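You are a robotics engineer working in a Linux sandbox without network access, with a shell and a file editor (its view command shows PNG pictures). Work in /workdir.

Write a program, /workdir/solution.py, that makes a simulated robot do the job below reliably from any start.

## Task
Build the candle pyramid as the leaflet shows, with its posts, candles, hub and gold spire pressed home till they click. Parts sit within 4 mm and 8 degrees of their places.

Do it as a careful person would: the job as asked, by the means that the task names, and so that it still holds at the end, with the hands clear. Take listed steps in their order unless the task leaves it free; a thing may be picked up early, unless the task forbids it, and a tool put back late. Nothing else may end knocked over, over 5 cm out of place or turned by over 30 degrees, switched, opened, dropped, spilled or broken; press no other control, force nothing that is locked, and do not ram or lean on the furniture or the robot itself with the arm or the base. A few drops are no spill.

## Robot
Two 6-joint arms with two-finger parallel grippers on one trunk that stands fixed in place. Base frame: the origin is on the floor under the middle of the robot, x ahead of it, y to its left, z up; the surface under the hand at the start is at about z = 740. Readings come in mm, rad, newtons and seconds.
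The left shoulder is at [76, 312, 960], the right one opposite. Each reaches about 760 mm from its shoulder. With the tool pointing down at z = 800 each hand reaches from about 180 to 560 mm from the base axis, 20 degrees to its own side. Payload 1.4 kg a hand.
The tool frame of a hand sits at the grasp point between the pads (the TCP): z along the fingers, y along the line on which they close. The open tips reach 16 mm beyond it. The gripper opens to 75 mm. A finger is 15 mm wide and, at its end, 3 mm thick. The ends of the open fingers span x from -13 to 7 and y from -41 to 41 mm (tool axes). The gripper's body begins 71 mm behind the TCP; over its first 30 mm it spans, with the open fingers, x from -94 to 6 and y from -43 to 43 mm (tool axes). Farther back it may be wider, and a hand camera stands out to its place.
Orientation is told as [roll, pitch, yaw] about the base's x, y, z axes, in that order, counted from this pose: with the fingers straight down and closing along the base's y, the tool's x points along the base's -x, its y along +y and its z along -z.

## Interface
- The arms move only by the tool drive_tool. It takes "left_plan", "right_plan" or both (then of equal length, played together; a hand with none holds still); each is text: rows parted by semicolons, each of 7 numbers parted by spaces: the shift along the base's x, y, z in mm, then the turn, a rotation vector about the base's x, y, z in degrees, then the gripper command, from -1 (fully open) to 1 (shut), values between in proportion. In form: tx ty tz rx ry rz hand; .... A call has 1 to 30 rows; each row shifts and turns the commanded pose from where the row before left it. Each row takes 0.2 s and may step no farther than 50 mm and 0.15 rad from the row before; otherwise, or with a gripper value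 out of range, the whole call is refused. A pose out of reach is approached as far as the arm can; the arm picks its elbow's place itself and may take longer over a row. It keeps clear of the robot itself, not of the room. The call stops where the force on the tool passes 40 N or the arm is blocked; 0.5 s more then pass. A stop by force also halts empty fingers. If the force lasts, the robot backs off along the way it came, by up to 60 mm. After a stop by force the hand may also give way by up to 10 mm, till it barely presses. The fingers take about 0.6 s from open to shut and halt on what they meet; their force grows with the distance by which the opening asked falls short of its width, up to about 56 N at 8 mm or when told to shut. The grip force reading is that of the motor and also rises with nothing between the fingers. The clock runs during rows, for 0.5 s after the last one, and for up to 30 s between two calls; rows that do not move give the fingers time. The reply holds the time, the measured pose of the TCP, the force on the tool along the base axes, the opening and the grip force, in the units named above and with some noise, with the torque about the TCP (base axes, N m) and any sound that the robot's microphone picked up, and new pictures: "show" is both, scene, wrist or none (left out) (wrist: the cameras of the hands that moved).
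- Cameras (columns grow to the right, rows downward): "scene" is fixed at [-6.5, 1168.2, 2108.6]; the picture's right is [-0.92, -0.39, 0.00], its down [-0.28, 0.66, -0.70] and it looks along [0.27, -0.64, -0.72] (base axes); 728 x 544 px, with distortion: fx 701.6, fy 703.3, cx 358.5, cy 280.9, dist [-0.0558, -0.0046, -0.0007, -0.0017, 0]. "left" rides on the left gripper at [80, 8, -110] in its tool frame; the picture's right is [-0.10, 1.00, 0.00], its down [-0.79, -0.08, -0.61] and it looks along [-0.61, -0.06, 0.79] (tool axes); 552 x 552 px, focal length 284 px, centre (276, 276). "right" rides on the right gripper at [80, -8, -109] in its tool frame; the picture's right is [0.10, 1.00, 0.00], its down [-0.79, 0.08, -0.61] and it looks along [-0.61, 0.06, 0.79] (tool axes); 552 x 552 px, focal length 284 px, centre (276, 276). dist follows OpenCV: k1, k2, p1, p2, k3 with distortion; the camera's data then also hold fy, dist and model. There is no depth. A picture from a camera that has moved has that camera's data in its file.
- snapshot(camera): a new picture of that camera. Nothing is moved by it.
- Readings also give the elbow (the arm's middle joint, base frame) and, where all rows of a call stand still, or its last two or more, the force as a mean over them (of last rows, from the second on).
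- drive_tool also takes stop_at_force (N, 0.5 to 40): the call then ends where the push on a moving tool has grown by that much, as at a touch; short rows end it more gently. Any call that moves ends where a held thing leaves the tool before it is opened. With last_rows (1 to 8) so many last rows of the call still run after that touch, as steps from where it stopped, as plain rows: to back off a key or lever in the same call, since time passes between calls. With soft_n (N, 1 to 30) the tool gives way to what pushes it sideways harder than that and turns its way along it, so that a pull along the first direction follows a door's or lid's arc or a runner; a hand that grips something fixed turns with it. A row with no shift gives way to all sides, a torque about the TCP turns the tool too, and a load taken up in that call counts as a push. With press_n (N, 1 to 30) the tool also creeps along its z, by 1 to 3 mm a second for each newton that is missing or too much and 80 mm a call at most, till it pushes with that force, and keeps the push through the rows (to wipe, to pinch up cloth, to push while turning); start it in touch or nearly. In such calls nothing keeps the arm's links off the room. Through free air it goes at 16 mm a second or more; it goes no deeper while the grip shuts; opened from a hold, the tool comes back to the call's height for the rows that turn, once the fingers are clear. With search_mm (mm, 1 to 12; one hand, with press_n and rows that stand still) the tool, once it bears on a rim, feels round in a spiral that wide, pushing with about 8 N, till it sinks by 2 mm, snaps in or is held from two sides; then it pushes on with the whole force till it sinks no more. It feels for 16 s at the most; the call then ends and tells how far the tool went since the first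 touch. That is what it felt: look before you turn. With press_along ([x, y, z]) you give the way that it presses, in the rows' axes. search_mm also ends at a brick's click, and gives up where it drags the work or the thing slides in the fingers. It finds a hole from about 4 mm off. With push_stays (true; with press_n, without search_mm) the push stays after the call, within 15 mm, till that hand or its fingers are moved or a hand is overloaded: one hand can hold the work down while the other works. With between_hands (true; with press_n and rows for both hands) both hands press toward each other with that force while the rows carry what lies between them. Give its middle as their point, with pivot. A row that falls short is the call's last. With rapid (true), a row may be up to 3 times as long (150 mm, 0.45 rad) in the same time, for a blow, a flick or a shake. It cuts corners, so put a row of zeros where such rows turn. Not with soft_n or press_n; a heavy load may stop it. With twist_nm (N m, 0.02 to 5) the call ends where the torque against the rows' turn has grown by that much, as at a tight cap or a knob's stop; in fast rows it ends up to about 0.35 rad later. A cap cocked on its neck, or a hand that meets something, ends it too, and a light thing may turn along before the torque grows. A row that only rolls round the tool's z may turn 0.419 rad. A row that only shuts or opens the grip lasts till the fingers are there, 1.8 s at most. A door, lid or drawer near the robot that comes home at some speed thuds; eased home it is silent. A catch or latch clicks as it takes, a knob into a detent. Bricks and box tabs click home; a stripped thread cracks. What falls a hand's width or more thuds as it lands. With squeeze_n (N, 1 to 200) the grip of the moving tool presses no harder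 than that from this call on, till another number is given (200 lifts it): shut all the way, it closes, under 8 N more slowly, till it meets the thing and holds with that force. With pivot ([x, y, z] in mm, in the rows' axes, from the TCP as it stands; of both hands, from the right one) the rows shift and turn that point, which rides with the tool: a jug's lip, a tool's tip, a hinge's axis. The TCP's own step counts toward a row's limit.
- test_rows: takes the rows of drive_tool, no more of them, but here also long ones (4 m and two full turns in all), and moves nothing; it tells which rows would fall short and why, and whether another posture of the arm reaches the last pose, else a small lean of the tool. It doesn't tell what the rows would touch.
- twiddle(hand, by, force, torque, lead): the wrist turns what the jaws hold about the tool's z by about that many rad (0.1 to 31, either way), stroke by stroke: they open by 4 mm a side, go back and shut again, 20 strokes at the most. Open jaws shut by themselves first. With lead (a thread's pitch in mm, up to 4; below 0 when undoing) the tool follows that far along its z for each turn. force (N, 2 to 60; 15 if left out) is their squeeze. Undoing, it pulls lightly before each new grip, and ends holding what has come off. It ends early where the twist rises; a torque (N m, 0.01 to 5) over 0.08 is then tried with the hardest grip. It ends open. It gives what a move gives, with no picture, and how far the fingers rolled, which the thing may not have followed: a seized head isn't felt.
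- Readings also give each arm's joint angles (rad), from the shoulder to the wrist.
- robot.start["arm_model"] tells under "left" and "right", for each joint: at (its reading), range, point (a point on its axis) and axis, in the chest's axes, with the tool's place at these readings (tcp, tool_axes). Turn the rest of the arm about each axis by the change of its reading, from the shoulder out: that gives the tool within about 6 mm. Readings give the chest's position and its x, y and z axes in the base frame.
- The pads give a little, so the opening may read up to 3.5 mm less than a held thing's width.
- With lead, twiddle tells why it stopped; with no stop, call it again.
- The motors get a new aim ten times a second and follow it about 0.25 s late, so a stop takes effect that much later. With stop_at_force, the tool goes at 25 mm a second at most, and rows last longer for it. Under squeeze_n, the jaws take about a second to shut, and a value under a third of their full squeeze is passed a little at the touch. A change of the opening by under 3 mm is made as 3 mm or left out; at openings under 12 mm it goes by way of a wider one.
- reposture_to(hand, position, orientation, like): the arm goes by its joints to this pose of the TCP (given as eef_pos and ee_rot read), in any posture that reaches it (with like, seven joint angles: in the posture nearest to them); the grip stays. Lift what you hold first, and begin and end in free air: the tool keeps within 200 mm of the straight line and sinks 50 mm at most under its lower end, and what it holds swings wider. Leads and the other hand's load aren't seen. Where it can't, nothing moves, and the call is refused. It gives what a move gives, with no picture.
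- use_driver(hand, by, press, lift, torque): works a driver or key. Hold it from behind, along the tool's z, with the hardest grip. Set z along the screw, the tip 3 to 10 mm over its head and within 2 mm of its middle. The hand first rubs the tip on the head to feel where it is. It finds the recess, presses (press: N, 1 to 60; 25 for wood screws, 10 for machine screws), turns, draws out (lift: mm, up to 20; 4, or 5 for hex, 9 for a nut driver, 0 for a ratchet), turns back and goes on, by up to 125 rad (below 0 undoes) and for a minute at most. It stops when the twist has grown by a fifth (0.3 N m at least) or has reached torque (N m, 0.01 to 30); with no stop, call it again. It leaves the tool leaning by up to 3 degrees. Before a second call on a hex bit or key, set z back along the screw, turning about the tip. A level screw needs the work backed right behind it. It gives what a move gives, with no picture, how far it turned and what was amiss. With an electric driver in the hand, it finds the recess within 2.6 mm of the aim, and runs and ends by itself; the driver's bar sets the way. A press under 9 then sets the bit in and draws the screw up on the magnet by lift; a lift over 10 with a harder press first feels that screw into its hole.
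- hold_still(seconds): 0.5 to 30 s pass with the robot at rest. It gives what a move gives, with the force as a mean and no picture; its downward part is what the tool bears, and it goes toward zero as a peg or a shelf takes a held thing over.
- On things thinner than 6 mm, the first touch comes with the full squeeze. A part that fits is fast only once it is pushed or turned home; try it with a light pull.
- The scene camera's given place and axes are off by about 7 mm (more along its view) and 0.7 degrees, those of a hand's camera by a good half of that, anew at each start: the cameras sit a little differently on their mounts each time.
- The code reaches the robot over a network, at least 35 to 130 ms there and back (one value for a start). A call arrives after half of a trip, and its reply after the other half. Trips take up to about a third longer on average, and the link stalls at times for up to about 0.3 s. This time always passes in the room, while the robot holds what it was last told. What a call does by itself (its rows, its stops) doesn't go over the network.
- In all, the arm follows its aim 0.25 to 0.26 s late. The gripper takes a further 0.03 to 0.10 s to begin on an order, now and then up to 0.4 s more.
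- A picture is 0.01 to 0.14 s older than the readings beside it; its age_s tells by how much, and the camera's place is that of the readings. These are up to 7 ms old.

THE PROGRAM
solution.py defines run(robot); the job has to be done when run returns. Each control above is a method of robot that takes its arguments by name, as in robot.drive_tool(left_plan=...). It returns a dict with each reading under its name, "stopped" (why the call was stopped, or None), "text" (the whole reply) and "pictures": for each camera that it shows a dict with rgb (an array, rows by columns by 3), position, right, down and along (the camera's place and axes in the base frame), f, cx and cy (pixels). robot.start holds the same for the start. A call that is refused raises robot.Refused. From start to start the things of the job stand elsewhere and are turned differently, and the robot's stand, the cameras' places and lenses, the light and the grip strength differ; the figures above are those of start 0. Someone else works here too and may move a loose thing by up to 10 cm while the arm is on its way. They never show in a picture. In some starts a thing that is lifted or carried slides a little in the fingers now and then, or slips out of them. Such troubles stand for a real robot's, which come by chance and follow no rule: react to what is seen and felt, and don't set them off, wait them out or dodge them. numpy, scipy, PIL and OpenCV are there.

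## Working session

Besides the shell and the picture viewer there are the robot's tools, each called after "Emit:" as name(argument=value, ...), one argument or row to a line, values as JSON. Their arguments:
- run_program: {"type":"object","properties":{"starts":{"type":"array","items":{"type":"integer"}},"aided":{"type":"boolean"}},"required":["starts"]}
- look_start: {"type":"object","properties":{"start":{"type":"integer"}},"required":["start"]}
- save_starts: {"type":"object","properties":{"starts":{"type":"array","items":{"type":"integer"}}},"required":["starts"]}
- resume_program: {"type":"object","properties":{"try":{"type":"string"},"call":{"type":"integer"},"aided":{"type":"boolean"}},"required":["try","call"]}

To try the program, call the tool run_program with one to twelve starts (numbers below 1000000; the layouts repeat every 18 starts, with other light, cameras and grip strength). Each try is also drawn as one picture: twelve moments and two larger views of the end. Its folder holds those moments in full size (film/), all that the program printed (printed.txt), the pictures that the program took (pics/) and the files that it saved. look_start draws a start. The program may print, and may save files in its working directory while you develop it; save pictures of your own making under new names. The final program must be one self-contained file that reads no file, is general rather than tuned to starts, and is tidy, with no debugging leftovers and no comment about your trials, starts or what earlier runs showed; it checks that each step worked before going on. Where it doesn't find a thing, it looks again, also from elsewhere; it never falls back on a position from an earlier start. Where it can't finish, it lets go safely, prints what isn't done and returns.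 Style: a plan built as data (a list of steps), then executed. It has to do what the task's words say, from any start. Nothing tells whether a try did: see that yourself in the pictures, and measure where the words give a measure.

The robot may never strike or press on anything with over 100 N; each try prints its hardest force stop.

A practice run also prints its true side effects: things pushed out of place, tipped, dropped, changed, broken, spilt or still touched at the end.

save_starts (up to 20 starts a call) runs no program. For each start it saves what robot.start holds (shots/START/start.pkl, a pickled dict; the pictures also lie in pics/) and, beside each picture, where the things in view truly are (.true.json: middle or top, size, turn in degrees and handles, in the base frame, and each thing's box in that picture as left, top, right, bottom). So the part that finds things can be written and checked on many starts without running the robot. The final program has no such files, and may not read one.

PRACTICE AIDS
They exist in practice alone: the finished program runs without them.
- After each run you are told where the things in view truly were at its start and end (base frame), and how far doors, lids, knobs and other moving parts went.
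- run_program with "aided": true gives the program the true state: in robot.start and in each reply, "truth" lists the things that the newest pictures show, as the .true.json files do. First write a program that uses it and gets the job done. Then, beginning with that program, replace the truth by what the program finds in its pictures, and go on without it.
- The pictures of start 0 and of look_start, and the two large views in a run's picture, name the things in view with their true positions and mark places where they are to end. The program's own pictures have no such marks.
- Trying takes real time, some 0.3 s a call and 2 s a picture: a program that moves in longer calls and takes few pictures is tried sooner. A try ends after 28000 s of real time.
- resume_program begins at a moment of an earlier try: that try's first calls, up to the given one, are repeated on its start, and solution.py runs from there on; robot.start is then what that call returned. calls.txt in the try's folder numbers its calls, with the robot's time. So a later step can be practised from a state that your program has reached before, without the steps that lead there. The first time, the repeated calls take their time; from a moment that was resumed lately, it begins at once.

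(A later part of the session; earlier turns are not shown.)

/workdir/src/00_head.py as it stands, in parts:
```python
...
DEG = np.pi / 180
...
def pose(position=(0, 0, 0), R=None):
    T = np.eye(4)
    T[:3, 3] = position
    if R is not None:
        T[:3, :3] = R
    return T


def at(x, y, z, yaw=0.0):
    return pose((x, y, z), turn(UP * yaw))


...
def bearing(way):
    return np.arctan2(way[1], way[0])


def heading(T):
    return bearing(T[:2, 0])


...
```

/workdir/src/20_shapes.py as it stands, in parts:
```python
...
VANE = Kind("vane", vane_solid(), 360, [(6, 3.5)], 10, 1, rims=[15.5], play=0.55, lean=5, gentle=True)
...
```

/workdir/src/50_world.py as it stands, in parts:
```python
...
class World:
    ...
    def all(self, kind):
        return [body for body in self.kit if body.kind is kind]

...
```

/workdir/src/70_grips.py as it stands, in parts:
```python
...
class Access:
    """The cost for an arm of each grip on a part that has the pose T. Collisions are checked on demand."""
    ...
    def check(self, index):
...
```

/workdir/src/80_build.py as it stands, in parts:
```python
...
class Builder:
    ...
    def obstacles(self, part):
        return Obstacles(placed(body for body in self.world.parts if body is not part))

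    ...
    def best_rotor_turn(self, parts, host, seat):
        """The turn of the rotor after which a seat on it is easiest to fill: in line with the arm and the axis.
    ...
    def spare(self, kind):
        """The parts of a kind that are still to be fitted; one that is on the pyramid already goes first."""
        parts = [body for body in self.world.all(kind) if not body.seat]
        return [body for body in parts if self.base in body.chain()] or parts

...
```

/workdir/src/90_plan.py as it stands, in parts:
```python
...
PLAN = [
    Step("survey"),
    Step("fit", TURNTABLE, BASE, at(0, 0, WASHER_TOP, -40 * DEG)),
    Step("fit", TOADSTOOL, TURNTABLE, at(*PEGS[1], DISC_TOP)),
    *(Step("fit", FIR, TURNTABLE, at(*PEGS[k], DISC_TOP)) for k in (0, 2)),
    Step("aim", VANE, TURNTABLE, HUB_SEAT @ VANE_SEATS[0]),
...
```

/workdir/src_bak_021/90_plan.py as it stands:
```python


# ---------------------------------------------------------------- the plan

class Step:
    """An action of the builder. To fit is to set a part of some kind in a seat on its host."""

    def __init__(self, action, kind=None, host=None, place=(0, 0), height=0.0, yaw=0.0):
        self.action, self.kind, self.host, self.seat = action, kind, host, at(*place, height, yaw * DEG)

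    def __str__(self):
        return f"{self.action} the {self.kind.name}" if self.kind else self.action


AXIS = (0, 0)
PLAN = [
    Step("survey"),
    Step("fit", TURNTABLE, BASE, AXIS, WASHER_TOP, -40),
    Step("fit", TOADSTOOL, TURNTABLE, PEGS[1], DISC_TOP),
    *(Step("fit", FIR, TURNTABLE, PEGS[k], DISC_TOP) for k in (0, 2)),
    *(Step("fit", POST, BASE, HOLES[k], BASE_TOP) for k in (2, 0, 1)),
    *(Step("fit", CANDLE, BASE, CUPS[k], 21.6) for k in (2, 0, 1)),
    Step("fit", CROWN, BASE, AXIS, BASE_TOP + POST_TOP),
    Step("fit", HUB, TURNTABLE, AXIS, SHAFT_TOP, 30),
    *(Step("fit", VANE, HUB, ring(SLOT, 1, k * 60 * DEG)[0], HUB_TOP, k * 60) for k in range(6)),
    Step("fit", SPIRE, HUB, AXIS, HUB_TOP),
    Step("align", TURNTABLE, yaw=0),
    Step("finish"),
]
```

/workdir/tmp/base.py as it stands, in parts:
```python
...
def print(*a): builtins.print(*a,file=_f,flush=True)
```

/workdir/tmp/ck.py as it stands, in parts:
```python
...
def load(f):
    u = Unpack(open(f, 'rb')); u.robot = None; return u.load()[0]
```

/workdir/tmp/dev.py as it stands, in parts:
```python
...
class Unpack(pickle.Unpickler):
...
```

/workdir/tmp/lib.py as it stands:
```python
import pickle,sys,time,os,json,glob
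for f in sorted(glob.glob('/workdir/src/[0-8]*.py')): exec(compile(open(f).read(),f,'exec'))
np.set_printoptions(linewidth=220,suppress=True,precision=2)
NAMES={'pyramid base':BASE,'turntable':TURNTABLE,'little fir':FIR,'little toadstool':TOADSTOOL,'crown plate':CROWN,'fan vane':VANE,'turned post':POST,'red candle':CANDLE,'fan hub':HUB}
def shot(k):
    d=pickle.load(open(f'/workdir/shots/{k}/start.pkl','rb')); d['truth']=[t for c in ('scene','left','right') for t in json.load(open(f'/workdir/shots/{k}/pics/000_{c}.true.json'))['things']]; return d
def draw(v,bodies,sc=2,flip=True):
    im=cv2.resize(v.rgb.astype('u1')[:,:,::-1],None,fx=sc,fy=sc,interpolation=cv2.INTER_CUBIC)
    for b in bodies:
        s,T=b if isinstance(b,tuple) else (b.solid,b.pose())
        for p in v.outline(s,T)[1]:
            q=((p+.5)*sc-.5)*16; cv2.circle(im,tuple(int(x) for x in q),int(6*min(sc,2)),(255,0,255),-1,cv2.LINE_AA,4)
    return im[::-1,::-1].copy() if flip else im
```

Emit:
run_program(
  starts=[100,101,102,103,104,105,106,107,109,110],
)

```text
start 100: the program ran to its end; ended at 860 s after 504 calls; force stops 0; side effects: none; picture: runs/026_start100/film.png
truly, at the start (base frame, mm): pyramid base middle [514.0, -42.0, 772.0], turned -108.0 degrees; turntable middle [576.0, 172.0, 821.0], turned -91.0 degrees; little fir middle [308.0, 252.0, 767.0], turned -120.0 degrees; little fir middle [485.0, 151.0, 767.0], turned -67.0 degrees; little toadstool middle [318.0, 116.0, 760.0], turned -88.0 degrees; crown plate middle [609.0, -312.0, 745.0], turned -93.0 degrees; fan vane middle [412.0, -227.0, 766.0], turned -10.0 degrees; fan vane middle [404.0, -273.0, 766.0], turned -10.0 degrees; fan vane middle [395.0, -318.0, 766.0], turned -10.0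 degrees; fan vane middle [387.0, -363.0, 766.0], turned -10.0 degrees; fan vane middle [379.0, -408.0, 766.0], turned -10.0 degrees; fan vane middle [371.0, -454.0, 766.0], turned -10.0 degrees; turned post middle [500.0, 380.0, 821.0], turned -86.0 degrees; red candle middle [440.0, 376.0, 781.0], turned -86.0 degrees; turned post middle [504.0, 325.0, 821.0], turned -86.0 degrees; red candle middle [444.0, 321.0, 781.0], turned -86.0 degrees
truly, at the end (base frame, mm): pyramid base middle [516.0, -46.0, 772.0], turned -109.0 degrees; turntable middle [516.0, -46.0, 844.0], turned 103.0 degrees; little fir middle [495.0, -23.0, 798.0], turned 115.0 degrees; little fir middle [507.0, -76.0, 798.0], turned 31.0 degrees; little toadstool middle [546.0, -39.0, 791.0], turned 170.0 degrees; crown plate middle [533.0, -52.0, 890.0], turned -110.0 degrees; fan vane middle [529.0, -104.0, 939.0], turned -77.0 degrees; fan vane middle [573.0, -64.0, 939.0], turned -17.0 degrees; fan vane middle [559.0, -5.0, 939.0], turned 43.0 degrees; fan vane middle [388.0, -364.0, 766.0], turned -11.0 degrees; fan vane middle [380.0, -409.0, 766.0], turned -11.0 degrees; fan vane middle [371.0, -454.0, 766.0], turned -10.0 degrees; turned post middle [578.0, -68.0, 824.0], turned -176.0 degrees; red candle middle [583.0, 11.0, 797.0], turned -166.0 degrees; turned post middle [466.0, -89.0, 824.0], turned -135.0 degrees; red candle middle [433.0, -17.0, 797.0], turned -129.0 degrees
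fit the fir: the turntable has been moved
fit the vane: no hand can bring the vane to its seat
fit the vane: no hand can bring the vane to its seat
fit the vane: no hand can bring the vane to its seat
aise Trouble(f"no hand can bring the {step.kind.name} to its seat")
          ~~~~~~~^^^^^^^^^^^^^^^^^^^^^^^^^^^^^^^^^^^^^^^^^^^^^^^^^^^^^^^
  File "solution.py", line 1904, in tinit
    if ST['troubles'] > MAX_TROUBLES: raise Abort
                                      ^^^^^^^^^^^
<run_path>.Abort

start 101: the program ran to its end; ended at 677 s after 428 calls; force stops 0; side effects: none; picture: runs/026_start101/film.png
truly, at the start (base frame, mm): pyramid base middle [501.0, -37.0, 772.0], turned -82.0 degrees; turntable middle [469.0, 172.0, 821.0], turned -99.0 degrees; little fir middle [451.0, 360.0, 767.0], turned -120.0 degrees; little fir middle [463.0, 265.0, 767.0], turned -64.0 degrees; little toadstool middle [332.0, 141.0, 760.0], turned -57.0 degrees; crown plate middle [531.0, -282.0, 745.0], turned -95.0 degrees; fan vane middle [363.0, -258.0, 766.0], turned -10.0 degrees; fan vane middle [355.0, -303.0, 766.0], turned -10.0 degrees; fan vane middle [347.0, -349.0, 766.0], turned -10.0 degrees; fan vane middle [339.0, -394.0, 766.0], turned -10.0 degrees; fan vane middle [331.0, -439.0, 766.0], turned -10.0 degrees; fan vane middle [323.0, -484.0, 766.0], turned -10.0 degrees; turned post middle [634.0, 375.0, 821.0], turned -95.0 degrees; red candle middle [574.0, 380.0, 781.0], turned -95.0 degrees; turned post middle [629.0, 320.0, 821.0], turned -95.0 degrees; red candle middle [569.0, 325.0, 781.0], turned -95.0 degrees
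truly, at the end (base frame, mm): pyramid base middle [501.0, -37.0, 772.0], turned -82.0 degrees; turntable middle [500.0, -37.0, 844.0], turned 108.0 degrees; little fir middle [494.0, -67.0, 798.0], turned -49.0 degrees; little fir middle [477.0, -16.0, 798.0], turned -106.0 degrees; little toadstool middle [530.0, -27.0, 791.0], turned 175.0 degrees; crown plate middle [517.0, -35.0, 890.0], turned -82.0 degrees; fan vane middle [363.0, -258.0, 766.0], turned -10.0 degrees; fan vane middle [355.0, -303.0, 766.0], turned -10.0 degrees; fan vane middle [347.0, -349.0, 766.0], turned -10.0 degrees; fan vane middle [339.0, -394.0, 766.0], turned -10.0 degrees; fan vane middle [331.0, -439.0, 766.0], turned -10.0 degrees; fan vane middle [323.0, -484.0, 766.0], turned -10.0 degrees; turned post middle [460.0, 15.0, 824.0], turned -138.0 degrees; red candle middle [413.0, -50.0, 797.0], turned -157.0 degrees; turned post middle [566.0, -28.0, 824.0], turned -172.0 degrees; red candle middle [555.0, -106.0, 797.0], turned -132.0 degrees
fit the vane: no hand can bring the vane to its seat
fit the vane: no hand can bring the vane to its seat
fit the vane: no hand can bring the vane to its seat
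fit the vane: no hand can bring the vane to its seat
GAVE UP at 14

start 102: the program ran to its end; ended at 652 s after 393 calls; force stops 0; side effects: none; picture: runs/026_start102/film.png
truly, at the start (base frame, mm): pyramid base middle [507.0, -61.0, 772.0], turned -75.0 degrees; turntable middle [505.0, 143.0, 821.0], turned -79.0 degrees; little fir middle [306.0, 222.0, 767.0], turned -62.0 degrees; little fir middle [400.0, 108.0, 767.0], turned -107.0 degrees; little toadstool middle [287.0, 135.0, 760.0], turned -122.0 degrees; crown plate middle [555.0, -301.0, 745.0], turned -86.0 degrees; fan vane middle [401.0, -283.0, 766.0], turned -14.0 degrees; fan vane middle [389.0, -328.0, 766.0], turned -14.0 degrees; fan vane middle [377.0, -372.0, 766.0], turned -14.0 degrees; fan vane middle [366.0, -417.0, 766.0], turned -15.0 degrees; fan vane middle [354.0, -461.0, 766.0], turned -15.0 degrees; fan vane middle [343.0, -506.0, 766.0], turned -15.0 degrees; turned post middle [541.0, 360.0, 821.0], turned -83.0 degrees; red candle middle [481.0, 353.0, 781.0], turned -83.0 degrees; turned post middle [548.0, 305.0, 821.0], turned -83.0 degrees; red candle middle [488.0, 298.0, 781.0], turned -83.0 degrees
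truly, at the end (base frame, mm): pyramid base middle [508.0, -62.0, 772.0], turned -76.0 degrees; turntable middle [508.0, -62.0, 844.0], turned -144.0 degrees; little fir middle [496.0, -91.0, 798.0], turned -61.0 degrees; little fir middle [539.0, -59.0, 798.0], turned 119.0 degrees; little toadstool middle [490.0, -37.0, 791.0], turned 138.0 degrees; crown plate middle [525.0, -58.0, 890.0], turned -75.0 degrees; fan vane middle [401.0, -283.0, 766.0], turned -14.0 degrees; fan vane middle [389.0, -328.0, 766.0], turned -14.0 degrees; fan vane middle [377.0, -372.0, 766.0], turned -14.0 degrees; fan vane middle [366.0, -417.0, 766.0], turned -15.0 degrees; fan vane middle [354.0, -461.0, 766.0], turned -15.0 degrees; fan vane middle [343.0, -506.0, 766.0], turned -15.0 degrees; turned post middle [490.0, -125.0, 824.0], turned -111.0 degrees; red candle middle [533.0, 23.0, 797.0], turned -126.0 degrees; turned post middle [463.0, -14.0, 824.0], turned -121.0 degrees; red candle middle [423.0, -83.0, 797.0], turned -123.0 degrees
fit the crown plate: the crown plate does not show where it should
fit the crown plate: no hand can bring the crown plate to its seat
fit the crown plate: no hand can bring the crown plate to its seat
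aise Trouble(f"no hand can bring the {step.kind.name} to its seat")
          ~~~~~~~^^^^^^^^^^^^^^^^^^^^^^^^^^^^^^^^^^^^^^^^^^^^^^^^^^^^^^^
  File "solution.py", line 1904, in tinit
    if ST['troubles'] > MAX_TROUBLES: raise Abort
                                      ^^^^^^^^^^^
<run_path>.Abort

start 103: the program ran to its end; ended at 1314 s after 766 calls; force stops 0; side effects: none; picture: runs/026_start103/film.png
truly, at the start (base frame, mm): pyramid base middle [496.0, -67.0, 772.0], turned -92.0 degrees; turntable middle [574.0, 131.0, 821.0], turned -92.0 degrees; little fir middle [453.0, 284.0, 767.0], turned -64.0 degrees; little fir middle [343.0, 117.0, 767.0], turned -63.0 degrees; little toadstool middle [489.0, 110.0, 760.0], turned -85.0 degrees; crown plate middle [520.0, -283.0, 745.0], turned -101.0 degrees; fan vane middle [379.0, -233.0, 766.0], turned 2.0 degrees; fan vane middle [381.0, -279.0, 766.0], turned 2.0 degrees; fan vane middle [382.0, -325.0, 766.0], turned 2.0 degrees; fan vane middle [384.0, -371.0, 766.0], turned 2.0 degrees; fan vane middle [385.0, -417.0, 766.0], turned 2.0 degrees; fan vane middle [387.0, -463.0, 766.0], turned 2.0 degrees; turned post middle [569.0, 373.0, 821.0], turned -82.0 degrees; red candle middle [509.0, 365.0, 781.0], turned -82.0 degrees; turned post middle [577.0, 319.0, 821.0], turned -82.0 degrees; red candle middle [517.0, 310.0, 781.0], turned -82.0 degrees
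truly, at the end (base frame, mm): pyramid base middle [497.0, -68.0, 772.0], turned -92.0 degrees; turntable middle [497.0, -68.0, 844.0], turned -92.0 degrees; little fir middle [513.0, -41.0, 798.0], turned 177.0 degrees; little fir middle [512.0, -95.0, 798.0], turned 88.0 degrees; little toadstool middle [466.0, -67.0, 791.0], turned -53.0 degrees; crown plate middle [515.0, -68.0, 890.0], turned -92.0 degrees; fan vane middle [548.0, -99.0, 939.0], turned -32.0 degrees; fan vane middle [550.0, -39.0, 939.0], turned 28.0 degrees; fan vane middle [495.0, -127.0, 939.0], turned -92.0 degrees; fan vane middle [444.0, -96.0, 939.0], turned -152.0 degrees; fan vane middle [446.0, -36.0, 939.0], turned 148.0 degrees; fan vane middle [498.0, -8.0, 939.0], turned 88.0 degrees; turned post middle [466.0, -9.0, 824.0], turned -128.0 degrees; red candle middle [409.0, -65.0, 797.0], turned -133.0 degrees; turned post middle [462.0, -124.0, 824.0], turned -127.0 degrees; red candle middle [544.0, 7.0, 797.0], turned -141.0 degrees
fit the vane: the vane is not home

start 104: the program ran to its end; ended at 1208 s after 722 calls; force stops 1, the hardest at 42 N; side effects: py vane4 is still touched; py vane2 is still touched; picture: runs/026_start104/film.png
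truly, at the start (base frame, mm): pyramid base middle [460.0, -50.0, 772.0], turned -96.0 degrees; turntable middle [468.0, 133.0, 821.0], turned -105.0 degrees; little fir middle [302.0, 229.0, 767.0], turned -57.0 degrees; little fir middle [317.0, 145.0, 767.0], turned -114.0 degrees; little toadstool middle [373.0, 144.0, 760.0], turned -65.0 degrees; crown plate middle [564.0, -285.0, 745.0], turned -93.0 degrees; fan vane middle [416.0, -271.0, 766.0], turned -8.0 degrees; fan vane middle [410.0, -316.0, 766.0], turned -8.0 degrees; fan vane middle [403.0, -362.0, 766.0], turned -8.0 degrees; fan vane middle [397.0, -407.0, 766.0], turned -8.0 degrees; fan vane middle [390.0, -453.0, 766.0], turned -8.0 degrees; fan vane middle [384.0, -498.0, 766.0], turned -8.0 degrees; turned post middle [520.0, 361.0, 821.0], turned -89.0 degrees; red candle middle [460.0, 360.0, 781.0], turned -89.0 degrees; turned post middle [520.0, 306.0, 821.0], turned -89.0 degrees; red candle middle [460.0, 305.0, 781.0], turned -89.0 degrees
truly, at the end (base frame, mm): pyramid base middle [460.0, -50.0, 772.0], turned -97.0 degrees; turntable middle [377.0, -70.0, 914.0], turned -98.0 degrees; little fir middle [397.0, -95.0, 868.0], turned -27.0 degrees; little fir middle [404.0, -42.0, 874.0], turned 163.0 degrees; little toadstool middle [356.0, -61.0, 857.0], turned -42.0 degrees; crown plate middle [396.0, -74.0, 896.0], turned -108.0 degrees; fan vane middle [303.0, -93.0, 995.0], turned -165.0 degrees; fan vane middle [346.0, -135.0, 999.0], turned -104.0 degrees; fan vane middle [374.0, -19.0, 1013.0], turned 76.0 degrees; fan vane middle [318.0, -35.0, 1002.0], turned 135.0 degrees; fan vane middle [402.0, -120.0, 1010.0], turned -44.0 degrees; fan vane middle [416.0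, -62.0, 1018.0], turned 15.0 degrees; turned post middle [423.0, -106.0, 825.0], turned -103.0 degrees; red candle middle [373.0, -40.0, 797.0], turned -152.0 degrees; turned post middle [526.0, -58.0, 825.0], turned -179.0 degrees; red candle middle [513.0, 20.0, 797.0], turned -146.0 degrees
fit the vane: the vane does not show where it should
fit the vane: the right arm did not get there
fit the vane: the right arm did not get there
fit the vane: the right arm stopped short
GAVE UP at 19

start 105: the program ran to its end; ended at 881 s after 546 calls; force stops 0; side effects: py vane4 is still touched; picture: runs/026_start105/film.png
truly, at the start (base frame, mm): pyramid base middle [490.0, -85.0, 772.0], turned -92.0 degrees; turntable middle [613.0, 101.0, 821.0], turned -72.0 degrees; little fir middle [472.0, 218.0, 767.0], turned -84.0 degrees; little fir middle [365.0, 246.0, 767.0], turned -98.0 degrees; little toadstool middle [352.0, 118.0, 760.0], turned -106.0 degrees; crown plate middle [569.0, -303.0, 745.0], turned -84.0 degrees; fan vane middle [357.0, -278.0, 766.0], turned 4.0 degrees; fan vane middle [359.0, -324.0, 766.0], turned 4.0 degrees; fan vane middle [362.0, -370.0, 766.0], turned 4.0 degrees; fan vane middle [365.0, -416.0, 766.0], turned 4.0 degrees; fan vane middle [368.0, -462.0, 766.0], turned 4.0 degrees; fan vane middle [371.0, -508.0, 766.0], turned 4.0 degrees; turned post middle [615.0, 370.0, 821.0], turned -103.0 degrees; red candle middle [557.0, 384.0, 781.0], turned -103.0 degrees; turned post middle [603.0, 316.0, 821.0], turned -103.0 degrees; red candle middle [544.0, 330.0, 781.0], turned -103.0 degrees
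truly, at the end (base frame, mm): pyramid base middle [492.0, -86.0, 772.0], turned -92.0 degrees; turntable middle [492.0, -86.0, 844.0], turned 148.0 degrees; little fir middle [461.0, -85.0, 798.0], turned -75.0 degrees; little fir middle [507.0, -114.0, 798.0], turned 53.0 degrees; little toadstool middle [509.0, -59.0, 791.0], turned 166.0 degrees; crown plate middle [508.0, -88.0, 890.0], turned -92.0 degrees; fan vane middle [357.0, -277.0, 766.0], turned 3.0 degrees; fan vane middle [359.0, -324.0, 766.0], turned 3.0 degrees; fan vane middle [362.0, -369.0, 766.0], turned 3.0 degrees; fan vane middle [364.0, -415.0, 766.0], turned 3.0 degrees; fan vane middle [364.0, -458.0, 896.0], turned 4.0 degrees; fan vane middle [543.0, -118.0, 939.0], turned -32.0 degrees; turned post middle [558.0, -89.0, 824.0], turned -179.0 degrees; red candle middle [404.0, -83.0, 797.0], turned -162.0 degrees; turned post middle [461.0, -28.0, 824.0], turned -145.0 degrees; red candle middle [538.0, -12.0, 797.0], turned -162.0 degrees
fit the fir: the left arm stopped short
fit the vane: no hand can bring the vane to its seat
fit the vane: the right arm finds no clear way
fit the vane: the right arm finds no clear way
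line 1210, in travel
    raise Trouble(f"the {arm.name} arm finds no clear way")
          ~~~~~~~^^^^^^^^^^^^^^^^^^^^^^^^^^^^^^^^^^^^^^^^^^
  File "solution.py", line 1904, in tinit
    if ST['troubles'] > MAX_TROUBLES: raise Abort
                                      ^^^^^^^^^^^
<run_path>.Abort

start 106: the program ran to its end; ended at 838 s after 522 calls; force stops 0; side effects: none; picture: runs/026_start106/film.png
truly, at the start (base frame, mm): pyramid base middle [489.0, -36.0, 772.0], turned -103.0 degrees; turntable middle [622.0, 167.0, 821.0], turned -79.0 degrees; little fir middle [312.0, 222.0, 767.0], turned -85.0 degrees; little fir middle [342.0, 273.0, 767.0], turned -52.0 degrees; little toadstool middle [446.0, 191.0, 760.0], turned -124.0 degrees; crown plate middle [553.0, -276.0, 745.0], turned -78.0 degrees; fan vane middle [408.0, -237.0, 766.0], turned -17.0 degrees; fan vane middle [394.0, -281.0, 766.0], turned -17.0 degrees; fan vane middle [380.0, -325.0, 766.0], turned -17.0 degrees; fan vane middle [367.0, -369.0, 766.0], turned -17.0 degrees; fan vane middle [353.0, -413.0, 766.0], turned -17.0 degrees; fan vane middle [340.0, -457.0, 766.0], turned -17.0 degrees; turned post middle [504.0, 409.0, 821.0], turned -66.0 degrees; red candle middle [449.0, 384.0, 781.0], turned -66.0 degrees; turned post middle [527.0, 359.0, 821.0], turned -66.0 degrees; red candle middle [472.0, 334.0, 781.0], turned -66.0 degrees
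truly, at the end (base frame, mm): pyramid base middle [489.0, -36.0, 772.0], turned -103.0 degrees; turntable middle [489.0, -35.0, 844.0], turned 114.0 degrees; little fir middle [486.0, -66.0, 798.0], turned -83.0 degrees; little fir middle [464.0, -17.0, 798.0], turned -125.0 degrees; little toadstool middle [518.0, -23.0, 791.0], turned 82.0 degrees; crown plate middle [506.0, -39.0, 890.0], turned -103.0 degrees; fan vane middle [512.0, -91.0, 939.0], turned -67.0 degrees; fan vane middle [548.0, -43.0, 939.0], turned -7.0 degrees; fan vane middle [525.0, 13.0, 939.0], turned 53.0 degrees; fan vane middle [368.0, -370.0, 766.0], turned -18.0 degrees; fan vane middle [354.0, -414.0, 766.0], turned -18.0 degrees; fan vane middle [340.0, -458.0, 766.0], turned -18.0 degrees; turned post middle [444.0, -84.0, 824.0], turned -118.0 degrees; red candle middle [515.0, -120.0, 797.0], turned -143.0 degrees; turned post middle [470.0, 27.0, 824.0], turned -104.0 degrees; red candle middle [549.0, 29.0, 797.0], turned -133.0 degrees
fit the vane: no hand can bring the vane to its seat
fit the vane: no hand can bring the vane to its seat
fit the vane: no hand can bring the vane to its seat
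fit the vane: no hand can bring the vane to its seat
GAVE UP at 17

start 107: the program ran to its end; ended at 677 s after 413 calls; force stops 0; side effects: none; picture: runs/026_start107/film.png
truly, at the start (base frame, mm): pyramid base middle [474.0, -76.0, 772.0], turned -89.0 degrees; turntable middle [541.0, 150.0, 821.0], turned -73.0 degrees; little fir middle [290.0, 179.0, 767.0], turned -63.0 degrees; little fir middle [438.0, 188.0, 767.0], turned -128.0 degrees; little toadstool middle [345.0, 144.0, 760.0], turned -79.0 degrees; crown plate middle [522.0, -281.0, 745.0], turned -94.0 degrees; fan vane middle [328.0, -247.0, 766.0], turned 12.0 degrees; fan vane middle [337.0, -292.0, 766.0], turned 12.0 degrees; fan vane middle [346.0, -337.0, 766.0], turned 12.0 degrees; fan vane middle [356.0, -382.0, 766.0], turned 12.0 degrees; fan vane middle [365.0, -427.0, 766.0], turned 12.0 degrees; fan vane middle [375.0, -472.0, 766.0], turned 12.0 degrees; turned post middle [534.0, 362.0, 821.0], turned -95.0 degrees; red candle middle [474.0, 367.0, 781.0], turned -95.0 degrees; turned post middle [529.0, 307.0, 821.0], turned -95.0 degrees; red candle middle [469.0, 312.0, 781.0], turned -95.0 degrees
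truly, at the end (base frame, mm): pyramid base middle [474.0, -76.0, 772.0], turned -89.0 degrees; turntable middle [474.0, -76.0, 844.0], turned -142.0 degrees; little fir middle [462.0, -105.0, 798.0], turned -61.0 degrees; little fir middle [504.0, -72.0, 798.0], turned 76.0 degrees; little toadstool middle [455.0, -52.0, 791.0], turned -96.0 degrees; crown plate middle [490.0, -76.0, 890.0], turned -88.0 degrees; fan vane middle [328.0, -246.0, 766.0], turned 11.0 degrees; fan vane middle [337.0, -291.0, 766.0], turned 12.0 degrees; fan vane middle [346.0, -336.0, 766.0], turned 12.0 degrees; fan vane middle [355.0, -381.0, 766.0], turned 11.0 degrees; fan vane middle [365.0, -426.0, 766.0], turned 11.0 degrees; fan vane middle [521.0, -40.0, 939.0], turned 37.0 degrees; turned post middle [439.0, -20.0, 824.0], turned -139.0 degrees; red candle middle [386.0, -78.0, 797.0], turned -159.0 degrees; turned post middle [540.0, -74.0, 824.0], turned -179.0 degrees; red candle middle [516.0, 1.0, 797.0], turned -154.0 degrees
fit the vane: no hand can bring the vane to its seat
fit the vane: no hand can bring the vane to its seat
fit the vane: no hand can bring the vane to its seat
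fit the vane: no hand can bring the vane to its seat
GAVE UP at 15

start 109: the program ran to its end; ended at 776 s after 459 calls; force stops 0; side effects: none; picture: runs/026_start109/film.png
truly, at the start (base frame, mm): pyramid base middle [473.0, -67.0, 772.0], turned -88.0 degrees; turntable middle [550.0, 100.0, 821.0], turned -90.0 degrees; little fir middle [391.0, 284.0, 767.0], turned -56.0 degrees; little fir middle [471.0, 85.0, 767.0], turned -74.0 degrees; little toadstool middle [421.0, 136.0, 760.0], turned -62.0 degrees; crown plate middle [606.0, -307.0, 745.0], turned -84.0 degrees; fan vane middle [380.0, -230.0, 766.0], turned -1.0 degrees; fan vane middle [379.0, -276.0, 766.0], turned -1.0 degrees; fan vane middle [377.0, -322.0, 766.0], turned -1.0 degrees; fan vane middle [376.0, -368.0, 766.0], turned -1.0 degrees; fan vane middle [375.0, -414.0, 766.0], turned -1.0 degrees; fan vane middle [374.0, -460.0, 766.0], turned -1.0 degrees; turned post middle [619.0, 311.0, 821.0], turned -87.0 degrees; red candle middle [559.0, 308.0, 781.0], turned -87.0 degrees; turned post middle [621.0, 256.0, 821.0], turned -87.0 degrees; red candle middle [562.0, 253.0, 781.0], turned -87.0 degrees
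truly, at the end (base frame, mm): pyramid base middle [473.0, -67.0, 772.0], turned -88.0 degrees; turntable middle [474.0, -67.0, 844.0], turned 160.0 degrees; little fir middle [494.0, -91.0, 798.0], turned 78.0 degrees; little fir middle [443.0, -73.0, 798.0], turned -38.0 degrees; little toadstool middle [484.0, -38.0, 791.0], turned -156.0 degrees; crown plate middle [490.0, -68.0, 890.0], turned -88.0 degrees; fan vane middle [530.0, -87.0, 939.0], turned -19.0 degrees; fan vane middle [376.0, 217.0, 751.0], turned 36.0 degrees; fan vane middle [377.0, -322.0, 766.0], turned -1.0 degrees; fan vane middle [376.0, -368.0, 766.0], turned -1.0 degrees; fan vane middle [375.0, -414.0, 766.0], turned -1.0 degrees; fan vane middle [374.0, -460.0, 766.0], turned -1.0 degrees; turned post middle [443.0, -126.0, 824.0], turned -118.0 degrees; red candle middle [385.0, -71.0, 797.0], turned -144.0 degrees; turned post middle [539.0, -65.0, 824.0], turned -157.0 degrees; red candle middle [514.0, 11.0, 797.0], turned -132.0 degrees
fit the vane: the vane does not show where it should
fit the vane: the vane does not show where it should
fit the vane: the vane does not show where it should
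fit the vane: the vane does not show where it should
GAVE UP at 15

start 110: the program ran to its end; ended at 708 s after 416 calls; force stops 0; side effects: none; picture: runs/026_start110/film.png
truly, at the start (base frame, mm): pyramid base middle [492.0, -67.0, 772.0], turned -79.0 degrees; turntable middle [525.0, 136.0, 821.0], turned -64.0 degrees; little fir middle [456.0, 335.0, 767.0], turned -94.0 degrees; little fir middle [509.0, 276.0, 767.0], turned -64.0 degrees; little toadstool middle [306.0, 146.0, 760.0], turned -76.0 degrees; crown plate middle [546.0, -291.0, 745.0], turned -84.0 degrees; fan vane middle [402.0, -269.0, 766.0], turned -6.0 degrees; fan vane middle [398.0, -315.0, 766.0], turned -6.0 degrees; fan vane middle [393.0, -361.0, 766.0], turned -6.0 degrees; fan vane middle [388.0, -407.0, 766.0], turned -6.0 degrees; fan vane middle [384.0, -452.0, 766.0], turned -6.0 degrees; fan vane middle [379.0, -498.0, 766.0], turned -6.0 degrees; turned post middle [672.0, 350.0, 821.0], turned -115.0 degrees; red candle middle [617.0, 375.0, 781.0], turned -115.0 degrees; turned post middle [649.0, 300.0, 821.0], turned -115.0 degrees; red candle middle [594.0, 325.0, 781.0], turned -115.0 degrees
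truly, at the end (base frame, mm): pyramid base middle [494.0, -69.0, 772.0], turned -78.0 degrees; turntable middle [494.0, -68.0, 844.0], turned -132.0 degrees; little fir middle [523.0, -60.0, 798.0], turned 98.0 degrees; little fir middle [487.0, -99.0, 799.0], turned 18.0 degrees; little toadstool middle [471.0, -48.0, 791.0], turned -73.0 degrees; crown plate middle [508.0, -59.0, 896.0], turned -66.0 degrees; fan vane middle [402.0, -269.0, 766.0], turned -6.0 degrees; fan vane middle [398.0, -315.0, 766.0], turned -6.0 degrees; fan vane middle [393.0, -361.0, 766.0], turned -6.0 degrees; fan vane middle [388.0, -407.0, 766.0], turned -6.0 degrees; fan vane middle [384.0, -452.0, 766.0], turned -6.0 degrees; fan vane middle [379.0, -498.0, 766.0], turned -6.0 degrees; turned post middle [450.0, -20.0, 824.0], turned -160.0 degrees; red candle middle [408.0, -87.0, 797.0], turned -173.0 degrees; turned post middle [559.0, -56.0, 824.0], turned -179.0 degrees; red candle middle [552.0, -135.0, 797.0], turned -160.0 degrees
fit the crown plate: the right arm stopped short
aise Trouble(f"no hand can bring the {step.kind.name} to its seat")
          ~~~~~~~^^^^^^^^^^^^^^^^^^^^^^^^^^^^^^^^^^^^^^^^^^^^^^^^^^^^^^^
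  File "solution.py", line 1904, in tinit
    if ST['troubles'] > MAX_TROUBLES: raise Abort
                                      ^^^^^^^^^^^
<run_path>.Abort
```

```bash
cd /workdir; awk 'NR%12==0' /tmp/load.log; cat > tmp/tb.sh <<'EOF'
#!/bin/bash
# tb.sh runprefix : troubles and sounds other than snaps
for d in /workdir/runs/$1*; do echo "== $(basename $d) $(grep CHECKPOINT $d/out.txt | tail -1 | awk '{print "step",$7,"call",$9,"real",$11}')"
grep -h "TROUBLE\|!!" $d/out.txt | grep -v "heard: snap$" | awk '{$2="";$3="";print}' | sed -e 's/  */ /g' -e 's/TROUBLE/T/' -e 's/!! heard://' -e 's/the //g' | cut -c1-${2:-70} | uniq -f1 | tr '\n' '|'; echo; done
EOF
chmod +x tmp/tb.sh; tmp/tb.sh 026
```

```text
00:28:44 1037 1.40 1.44 0.87 1/177 6848 21
00:40:44 1089 0.22 0.36 0.55 1/178 6937 21
00:52:44 717 0.30 0.38 0.48 4/152 7070 11
01:04:45 508 0.12 0.11 0.26 2/136 7185 5
01:16:45 454 0.61 0.19 0.18 3/130 7373 1
== 026_start100 step 17 call 498 real 1864
124 T turntable has been moved|216 !! stopped in row 4 (left hand): arm was blocked; commanded pose i|216 T left arm stopped short|217 !! stopped in row 8 (left hand): arm was blocked; commanded pose i|217 T left arm stopped short|218 !! stopped in row 8 (left hand): arm was blocked; commanded pose i|218 T left arm stopped short|219  snap / stopped in row 8 (left hand): arm was blocked; commanded p|219 T left arm stopped short|498 T no hand can bring vane to its seat|if MAX_TS: raise Abort|
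== 026_start101 step 14 call 422 real 1450
380  pop, pop|381  snap, snap|422 T no hand can bring vane to its seat|
== 026_start102 step 12 call 347 real 1174
232 !! stopped in row 2 (left hand): arm was blocked; commanded pose i|232 T left arm stopped short|233  snap / stopped in row 8 (left hand): arm was blocked; commanded p|233 T left arm stopped short|360 T crown plate does not show where it should|367 T right arm finds no clear way|372 T left arm finds no clear way|379 T right arm finds no clear way|389 T no hand can bring crown plate to its seat|if MAX_TS: raise Abort|
== 026_start103 step 23 call 766 real 3237
239  snap / stopped in row 2 (left hand): arm was blocked; commanded p|239 T left arm stopped short|330  snap / stopped in row 3 (left hand): arm was blocked; commanded p|330 T left arm stopped short|565 T vane is not home|
== 026_start104 step 19 call 635 real 2599
194  snap / stopped in row 3 (left hand): arm was blocked; commanded p|194 T left arm stopped short|287  snap / stopped in row 3 (right hand): arm was blocked; commanded |287 T right arm stopped short|581  pop|713 T vane does not show where it should|716 T right arm did not get there|722 !! stopped in row 5 (right hand): force on tool passed its limit a|722 T right arm stopped short|
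== 026_start105 step 15 call 520 real 1870
108 !! stopped in row 7 (left hand): held thing left tool; commanded p|108 T left arm stopped short|227 !! stopped in row 3 (left hand): arm was blocked; commanded pose i|227 T left arm stopped short|228  snap / stopped in row 8 (left hand): arm was blocked; commanded p|228 T left arm stopped short|255 !! stopped in row 4 (left hand): arm was blocked; commanded pose i|255 T left arm stopped short|256  snap / stopped in row 7 (left hand): arm was blocked; commanded p|256 T left arm stopped short|454  pop, pop|455  snap, snap|457  pop|520 T no hand can bring vane to its seat|542 T right arm finds no clear way|if MAX_TS: raise Abort|
== 026_start106 step 17 call 516 real 1964
516 T no hand can bring vane to its seat|
== 026_start107 step 15 call 407 real 1447
407 T no hand can bring vane to its seat|
== 026_start109 step 15 call 408 real 1435
433 T vane does not show where it should|
== 026_start110 step 12 call 354 real 1255
203  snap / stopped in row 2 (left hand): arm was blocked; commanded p|203 T left arm stopped short|225  snap / stopped in row 3 (left hand): arm was blocked; commanded p|225 T left arm stopped short|251 !! stopped in row 4 (left hand): arm was blocked; commanded pose i|251 T left arm stopped short|252  snap / stopped in row 9 (left hand): arm was blocked; commanded p|252 T left arm stopped short|374 !! stopped in row 5 (right hand): held thing left tool; commanded |374 T right arm stopped short|381 T right arm finds no clear way|390 T left arm finds no clear way|395 T right arm finds no clear way|416 T no hand can bring crown plate to its seat|if MAX_TS: raise Abort|
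```

```bash
cd /workdir
cat tmp/ck.py; cat > tmp/z1.py <<'EOF'
exec(open('/workdir/tmp/ck.py').read())
def last(run):
    f = max(glob.glob(f'/workdir/runs/{run}/ck_*.pkl'), key=lambda f: float(os.path.basename(f).split('_')[1])); u = Unpack(open(f, 'rb')); u.robot = None
    return u.load()
if __name__ == '__main__' and len(sys.argv) > 1:
  for n in sys.argv[1:]:
    b, i, c = last('026_start' + n); w = b.world; s = PLAN[i]; host = w.all(s.host)[0]; arm = b.arms[1]
    print('==', n, i, 'base', b.base.pose()[:2, 3], 'rotor', heading(b.rotor.local) / DEG, 'seat', heading(host.pose() @ s.seat) / DEG, 'radial', bearing(b.base.pose()[:2, 3] - arm.foot) / DEG, np.linalg.norm(b.base.pose()[:2, 3] - arm.foot))
    def costs(A):
        raw = A.cost.ravel().copy()
        for k in np.ndindex(A.cost.shape):
            if A.cost[k] < np.inf: A.check(k)
        return ' '.join('  - ' if r == np.inf else '  x ' if c == np.inf else '%4.1f' % c for r, c in zip(raw, A.cost.ravel()))
    for p in b.spare(VANE): print('pick ', p.pose()[:2, 3].round(), costs(Access(arm, VANE, p.pose(), b.obstacles(p), 5)))
    local = b.rotor.local
    for d in (-30, -15, 0, 15, 30):
        b.rotor.local = local; b.rotor.local = local @ at(0, 0, 0, bearing(b.base.pose()[:2, 3] - arm.foot) + d * DEG - heading(host.pose() @ s.seat))
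        print('place', d, costs(Access(arm, VANE, host.pose() @ s.seat, b.obstacles(p), 3)))
    b.rotor.local = local; print('turn', b.best_rotor_turn(b.spare(VANE), host, s.seat) / DEG)
EOF
python tmp/z1.py 101 106 107
```

```text
exec(open('/workdir/tmp/lib.py').read()); exec(open('/workdir/src/90_plan.py').read())
_d = open('/workdir/tmp/dev.py').read(); exec(_d[_d.index('class Pack('):_d.index('def key(')])
def load(f):
    u = Unpack(open(f, 'rb')); u.robot = None; return u.load()[0]
== 101 14 base [503.54 -35.15] rotor -170.2829826522626 seat -71.79312660288285 radial 30.842588932476662 516.5995354791575
pick  [ 287. -476.]  0.9   x    x    x    x    x    x    x 
pick  [ 295. -431.]  0.4  1.5   x    x    x    x    -    - 
pick  [ 302. -386.]  0.4  0.5   x    x    x    -    -    - 
pick  [ 310. -340.]  0.4  0.2  2.0   x    x    -    -    - 
pick  [ 318. -295.]  0.4  0.3  0.9   x    x    x    -    - 
pick  [ 326. -250.]  0.4  0.3  0.2  1.5   x    x    x    - 
place -30   -    -    -    -    -   1.3  0.6  0.7
place -15   -    -    -    -    -   0.8  0.4  0.5
place 0   -    -    -    -    -   0.7  0.3  0.5
place 15   -    -    -    -    -   1.0  0.4  0.6
place 30   -    -    -    -    -   2.0  0.8  0.8
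turn 0.0
== 106 17 base [484.73 -37.65] rotor -143.81913262420304 seat 113.35937522816347 radial 31.70506247108386 499.00093830556943
pick  [ 296. -449.]  0.4  0.8   x    x    x    x    -    - 
pick  [ 310. -405.]  0.4  0.2  1.4   x    x    x    -    - 
pick  [ 324. -361.]  0.4  0.2  0.1  1.3   x    x    -    - 
place -30   -    -    -    -   2.6  2.9   x    x 
place -15   -    -    -    -   1.7  2.5   x    x 
place 0   -    -    -    -   1.5  2.4   x    x 
place 15   -    -    -    -   1.6  2.5   x    x 
place 30   -    -    -    -   2.2  2.7   x    x 
turn 0.0
== 107 15 base [464.42 -73.98] rotor -53.411362457280774 seat 97.5279623519986 radial 29.189411337885822 463.24535807402367
pick  [ 316. -434.]  0.5  0.4  1.3   x    x    x    x    x 
pick  [ 307. -389.]  0.5  0.4   x    x    x    x    -    - 
pick  [ 297. -344.]  0.4  1.0   x    x    x    -    -    - 
pick  [ 288. -299.]  0.8   x    x    x    -    -    -    - 
pick  [ 279. -254.]  0.9   x    x    x    -    -    -    - 
place -30   -    -    -   1.7  0.9  1.2  1.7  2.0
place -15   -    -    -   1.2  0.7  1.1  1.5  1.8
place 0   -    -    -   1.1  0.7  1.0  1.5  1.7
place 15   -    -    -   1.3  0.7  1.1  1.5  1.8
place 30   -    -    -   1.8  1.0  1.2  1.6  2.0
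turn 0.0
```

```bash
cd /workdir && sed -e 's/  */ /g' runs/021_start3/out.txt | cut -d' ' -f5- | grep -v "would fall\|every row" | cut -c1-110 | head -40; grep -m2 "would fall" runs/021_start3/out.txt | cut -c1-330
```

```text
resume /workdir/runs/017_start3/ck_47.4_397_88_966_286_-330_999.pkl [ 47.4 396.9 88.3 965.8 286.1 -329.4 999. 
edge -480 15 0 780 x 208.0 q [-0.88 0.16 2.54 0.27 1.37 -0.87] cam [ 92.91 -480. 873.39] wrist [ 207.44 -479.9
edge -480 15 0 860 x 208.0 q [-0.88 -0.09 2.38 0.67 1.37 -0.87] cam [ 92.91 -480. 953.39] wrist [ 207.44 -479.
edge -480 25 0 780 x 208.0 q [-0.99 0.1 2.64 0.15 1.21 -0.95] cam [ 78.44 -480. 851.99] wrist [ 177.57 -479.95
edge -480 25 0 860 x 208.0 q [-0.99 -0.17 2.48 0.59 1.21 -0.95] cam [ 78.44 -480. 931.99] wrist [ 177.57 -479.
edge -480 35 0 780 x 208.0 q [-1.11 0.08 2.72 0.04 1.03 -1.03] cam [ 67.9 -480. 828.4] wrist [ 148.62 -479.95 
edge -480 35 0 860 x 208.0 q [-1.11 -0.23 2.56 0.51 1.03 -1.03] cam [ 67.9 -480. 908.4] wrist [ 148.62 -479.95
edge -480 45 0 780 x 216.0 q [-1.2 0.12 2.78 -0.11 0.85 -1.07] cam [ 69.63 -480. 803.33] wrist [ 129.47 -479.9
edge -480 45 0 860 x 208.0 q [-1.24 -0.25 2.63 0.44 0.84 -1.12] cam [ 61.63 -480. 883.33] wrist [ 121.47 -479.
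edge -480 55 0 780 x 224.0 q [-1.28 0.21 2.83 -0.29 0.67 -1.1 ] cam [ 75.8 -480. 777.56] wrist [ 112.96 -479.9
edge -480 55 0 860 x 208.0 q [-1.37 -0.21 2.69 0.39 0.64 -1.23] cam [ 59.8 -480. 857.56] wrist [ 96.96 -479.95
edge -480 35 25 780 x 216.0 q [-1.11 0.22 2.52 0.38 0.96 -1.54] cam [ 89.03 -539.21 828.4 ] wrist [ 162.16 -50
edge -480 35 25 860 x 208.0 q [-1.14 -0.04 2.39 0.8 0.96 -1.58] cam [ 81.03 -539.21 908.4 ] wrist [ 154.16 -50
edge -480 35 -25 780 x 312.0 q [-0.66 0.22 2.61 -0.29 1.44 -0.19] cam [ 185.03 -420.79 828.4 ] wrist [ 258.2 -
edge -480 35 -25 860 x 208.0 q [-1.02 -0.38 2.69 0.31 1.25 -0.5 ] cam [ 81.03 -420.79 908.4 ] wrist [ 154.2 -4
edge -395 15 0 780 x 216.0 q [-0.55 -0.03 2.76 0.19 1.44 -0.53] cam [ 100.91 -395. 873.39] wrist [ 215.44 -394
edge -395 15 0 860 x 208.0 q [-0.57 -0.35 2.59 0.68 1.43 -0.56] cam [ 92.91 -395. 953.39] wrist [ 207.44 -394.
edge -395 25 0 780 x 312.0 q [-0.4 0.16 2.59 -0.01 1.4 -0.37] cam [ 182.44 -395. 851.99] wrist [ 281.57 -394.9
edge -395 25 0 860 x 208.0 q [-0.68 -0.51 2.69 0.61 1.3 -0.63] cam [ 78.44 -395. 931.99] wrist [ 177.57 -394.9
edge -395 35 0 780 x 320.0 q [-0.44 0.13 2.72 -0.28 1.32 -0.37] cam [ 179.9 -395. 828.4] wrist [ 260.62 -394.9
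edge -395 35 0 860 x 208.0 q [-0.82 -0.65 2.79 0.56 1.14 -0.72] cam [ 67.9 -395. 908.4] wrist [ 148.62 -394.95
edge -395 45 0 780 x 208.0 q [-1. -0.22 3.13 -0.26 0.94 -0.83] cam [ 61.63 -395. 803.33] wrist [ 121.47 -394.9
edge -395 45 0 860 x 248.0 q [-0.75 -0.62 2.87 0.26 1.07 -0.58] cam [ 101.63 -395. 883.33] wrist [ 161.47 -394
edge -395 55 0 780 x 208.0 q [-1.2 -0.01 3.19 -0.51 0.7 -0.97] cam [ 59.8 -395. 777.56] wrist [ 96.96 -394.95 
edge -395 55 0 860 x 328.0 q [-0.54 -0.29 2.87 -0.32 1.13 -0.33] cam [ 179.8 -395. 857.56] wrist [ 216.96 -394
edge -395 35 25 780 x 232.0 q [-0.79 -0.03 2.83 0.11 1. -1.16] cam [ 105.03 -454.21 828.4 ] wrist [ 178.16 -42
edge -395 35 25 860 x 208.0 q [-0.91 -0.42 2.67 0.74 0.98 -1.29] cam [ 81.03 -454.21 908.4 ] wrist [ 154.16 -4
edge -395 35 -25 780 x 312.0 q [-0.34 0.1 2.78 -0.34 1.63 0.08] cam [ 185.03 -335.79 828.4 ] wrist [ 258.2 -36
edge -395 35 -25 860 x 208.0 q [-0.64 -0.8 2.86 0.48 1.46 -0.17] cam [ 81.03 -335.79 908.4 ] wrist [ 154.2 -36
edge -312 15 0 780 x 208.0 q [-0.08 -0.19 2.89 0.18 1.55 -0.08] cam [ 92.91 -312. 873.39] wrist [ 207.44 -311.
edge -312 15 0 860 x 208.0 q [-0.08 -0.5 2.67 0.71 1.55 -0.08] cam [ 92.91 -312. 953.39] wrist [ 207.44 -311.9
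edge -312 25 0 780 x 312.0 q [-0.05 0.1 2.67 -0.06 1.55 -0.05] cam [ 182.44 -312. 851.99] wrist [ 281.57 -311.
edge -312 25 0 860 x 272.0 q [-0.07 -0.37 2.63 0.45 1.54 -0.06] cam [ 142.44 -312. 931.99] wrist [ 241.57 -311
edge -312 35 0 780 x 208.0 q [-0.13 -0.67 3.19 0.01 1.49 -0.11] cam [ 67.9 -312. 828.4] wrist [ 148.62 -311.95
edge -312 35 0 860 x 208.0 q [-0.13 -1.02 2.89 0.66 1.49 -0.11] cam [ 67.9 -312. 908.4] wrist [ 148.62 -311.95
edge -312 45 0 780 x 208.0 q [-0.19 -1.41 3.3 0.47 1.44 -0.14] cam [ 61.63 -312. 803.33] wrist [ 121.47 -311.9
edge -312 45 0 860 x 208.0 q [-0.19 -1.35 2.99 0.73 1.44 -0.14] cam [ 61.63 -312. 883.33] wrist [ 121.47 -311.
edge -312 55 0 780 x 208.0 q [-0.31 3.39 3.23 1.87 1.32 -0.18] cam [ 59.8 -312. 777.56] wrist [ 96.96 -311.95 
edge -312 55 0 860 x 208.0 q [-0.31 -1.77 3.05 0.92 1.32 -0.18] cam [ 59.8 -312. 857.56] wrist [ 96.96 -311.95
edge -312 35 25 780 x 304.0 q [-0.19 0.04 2.82 -0.23 1.23 -0.54] cam [ 177.03 -371.21 828.4 ] wrist [ 250.16 -
 20    0   52  right hand would fall short: row 2 (row 2: the arm would meet the robot's body; short by 36.0 mm and 0.0 rad; no clear posture reaches the last pose from here; it does with the tool turned by [0.0, 0.262, 0.0] rad about the base axes)
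```

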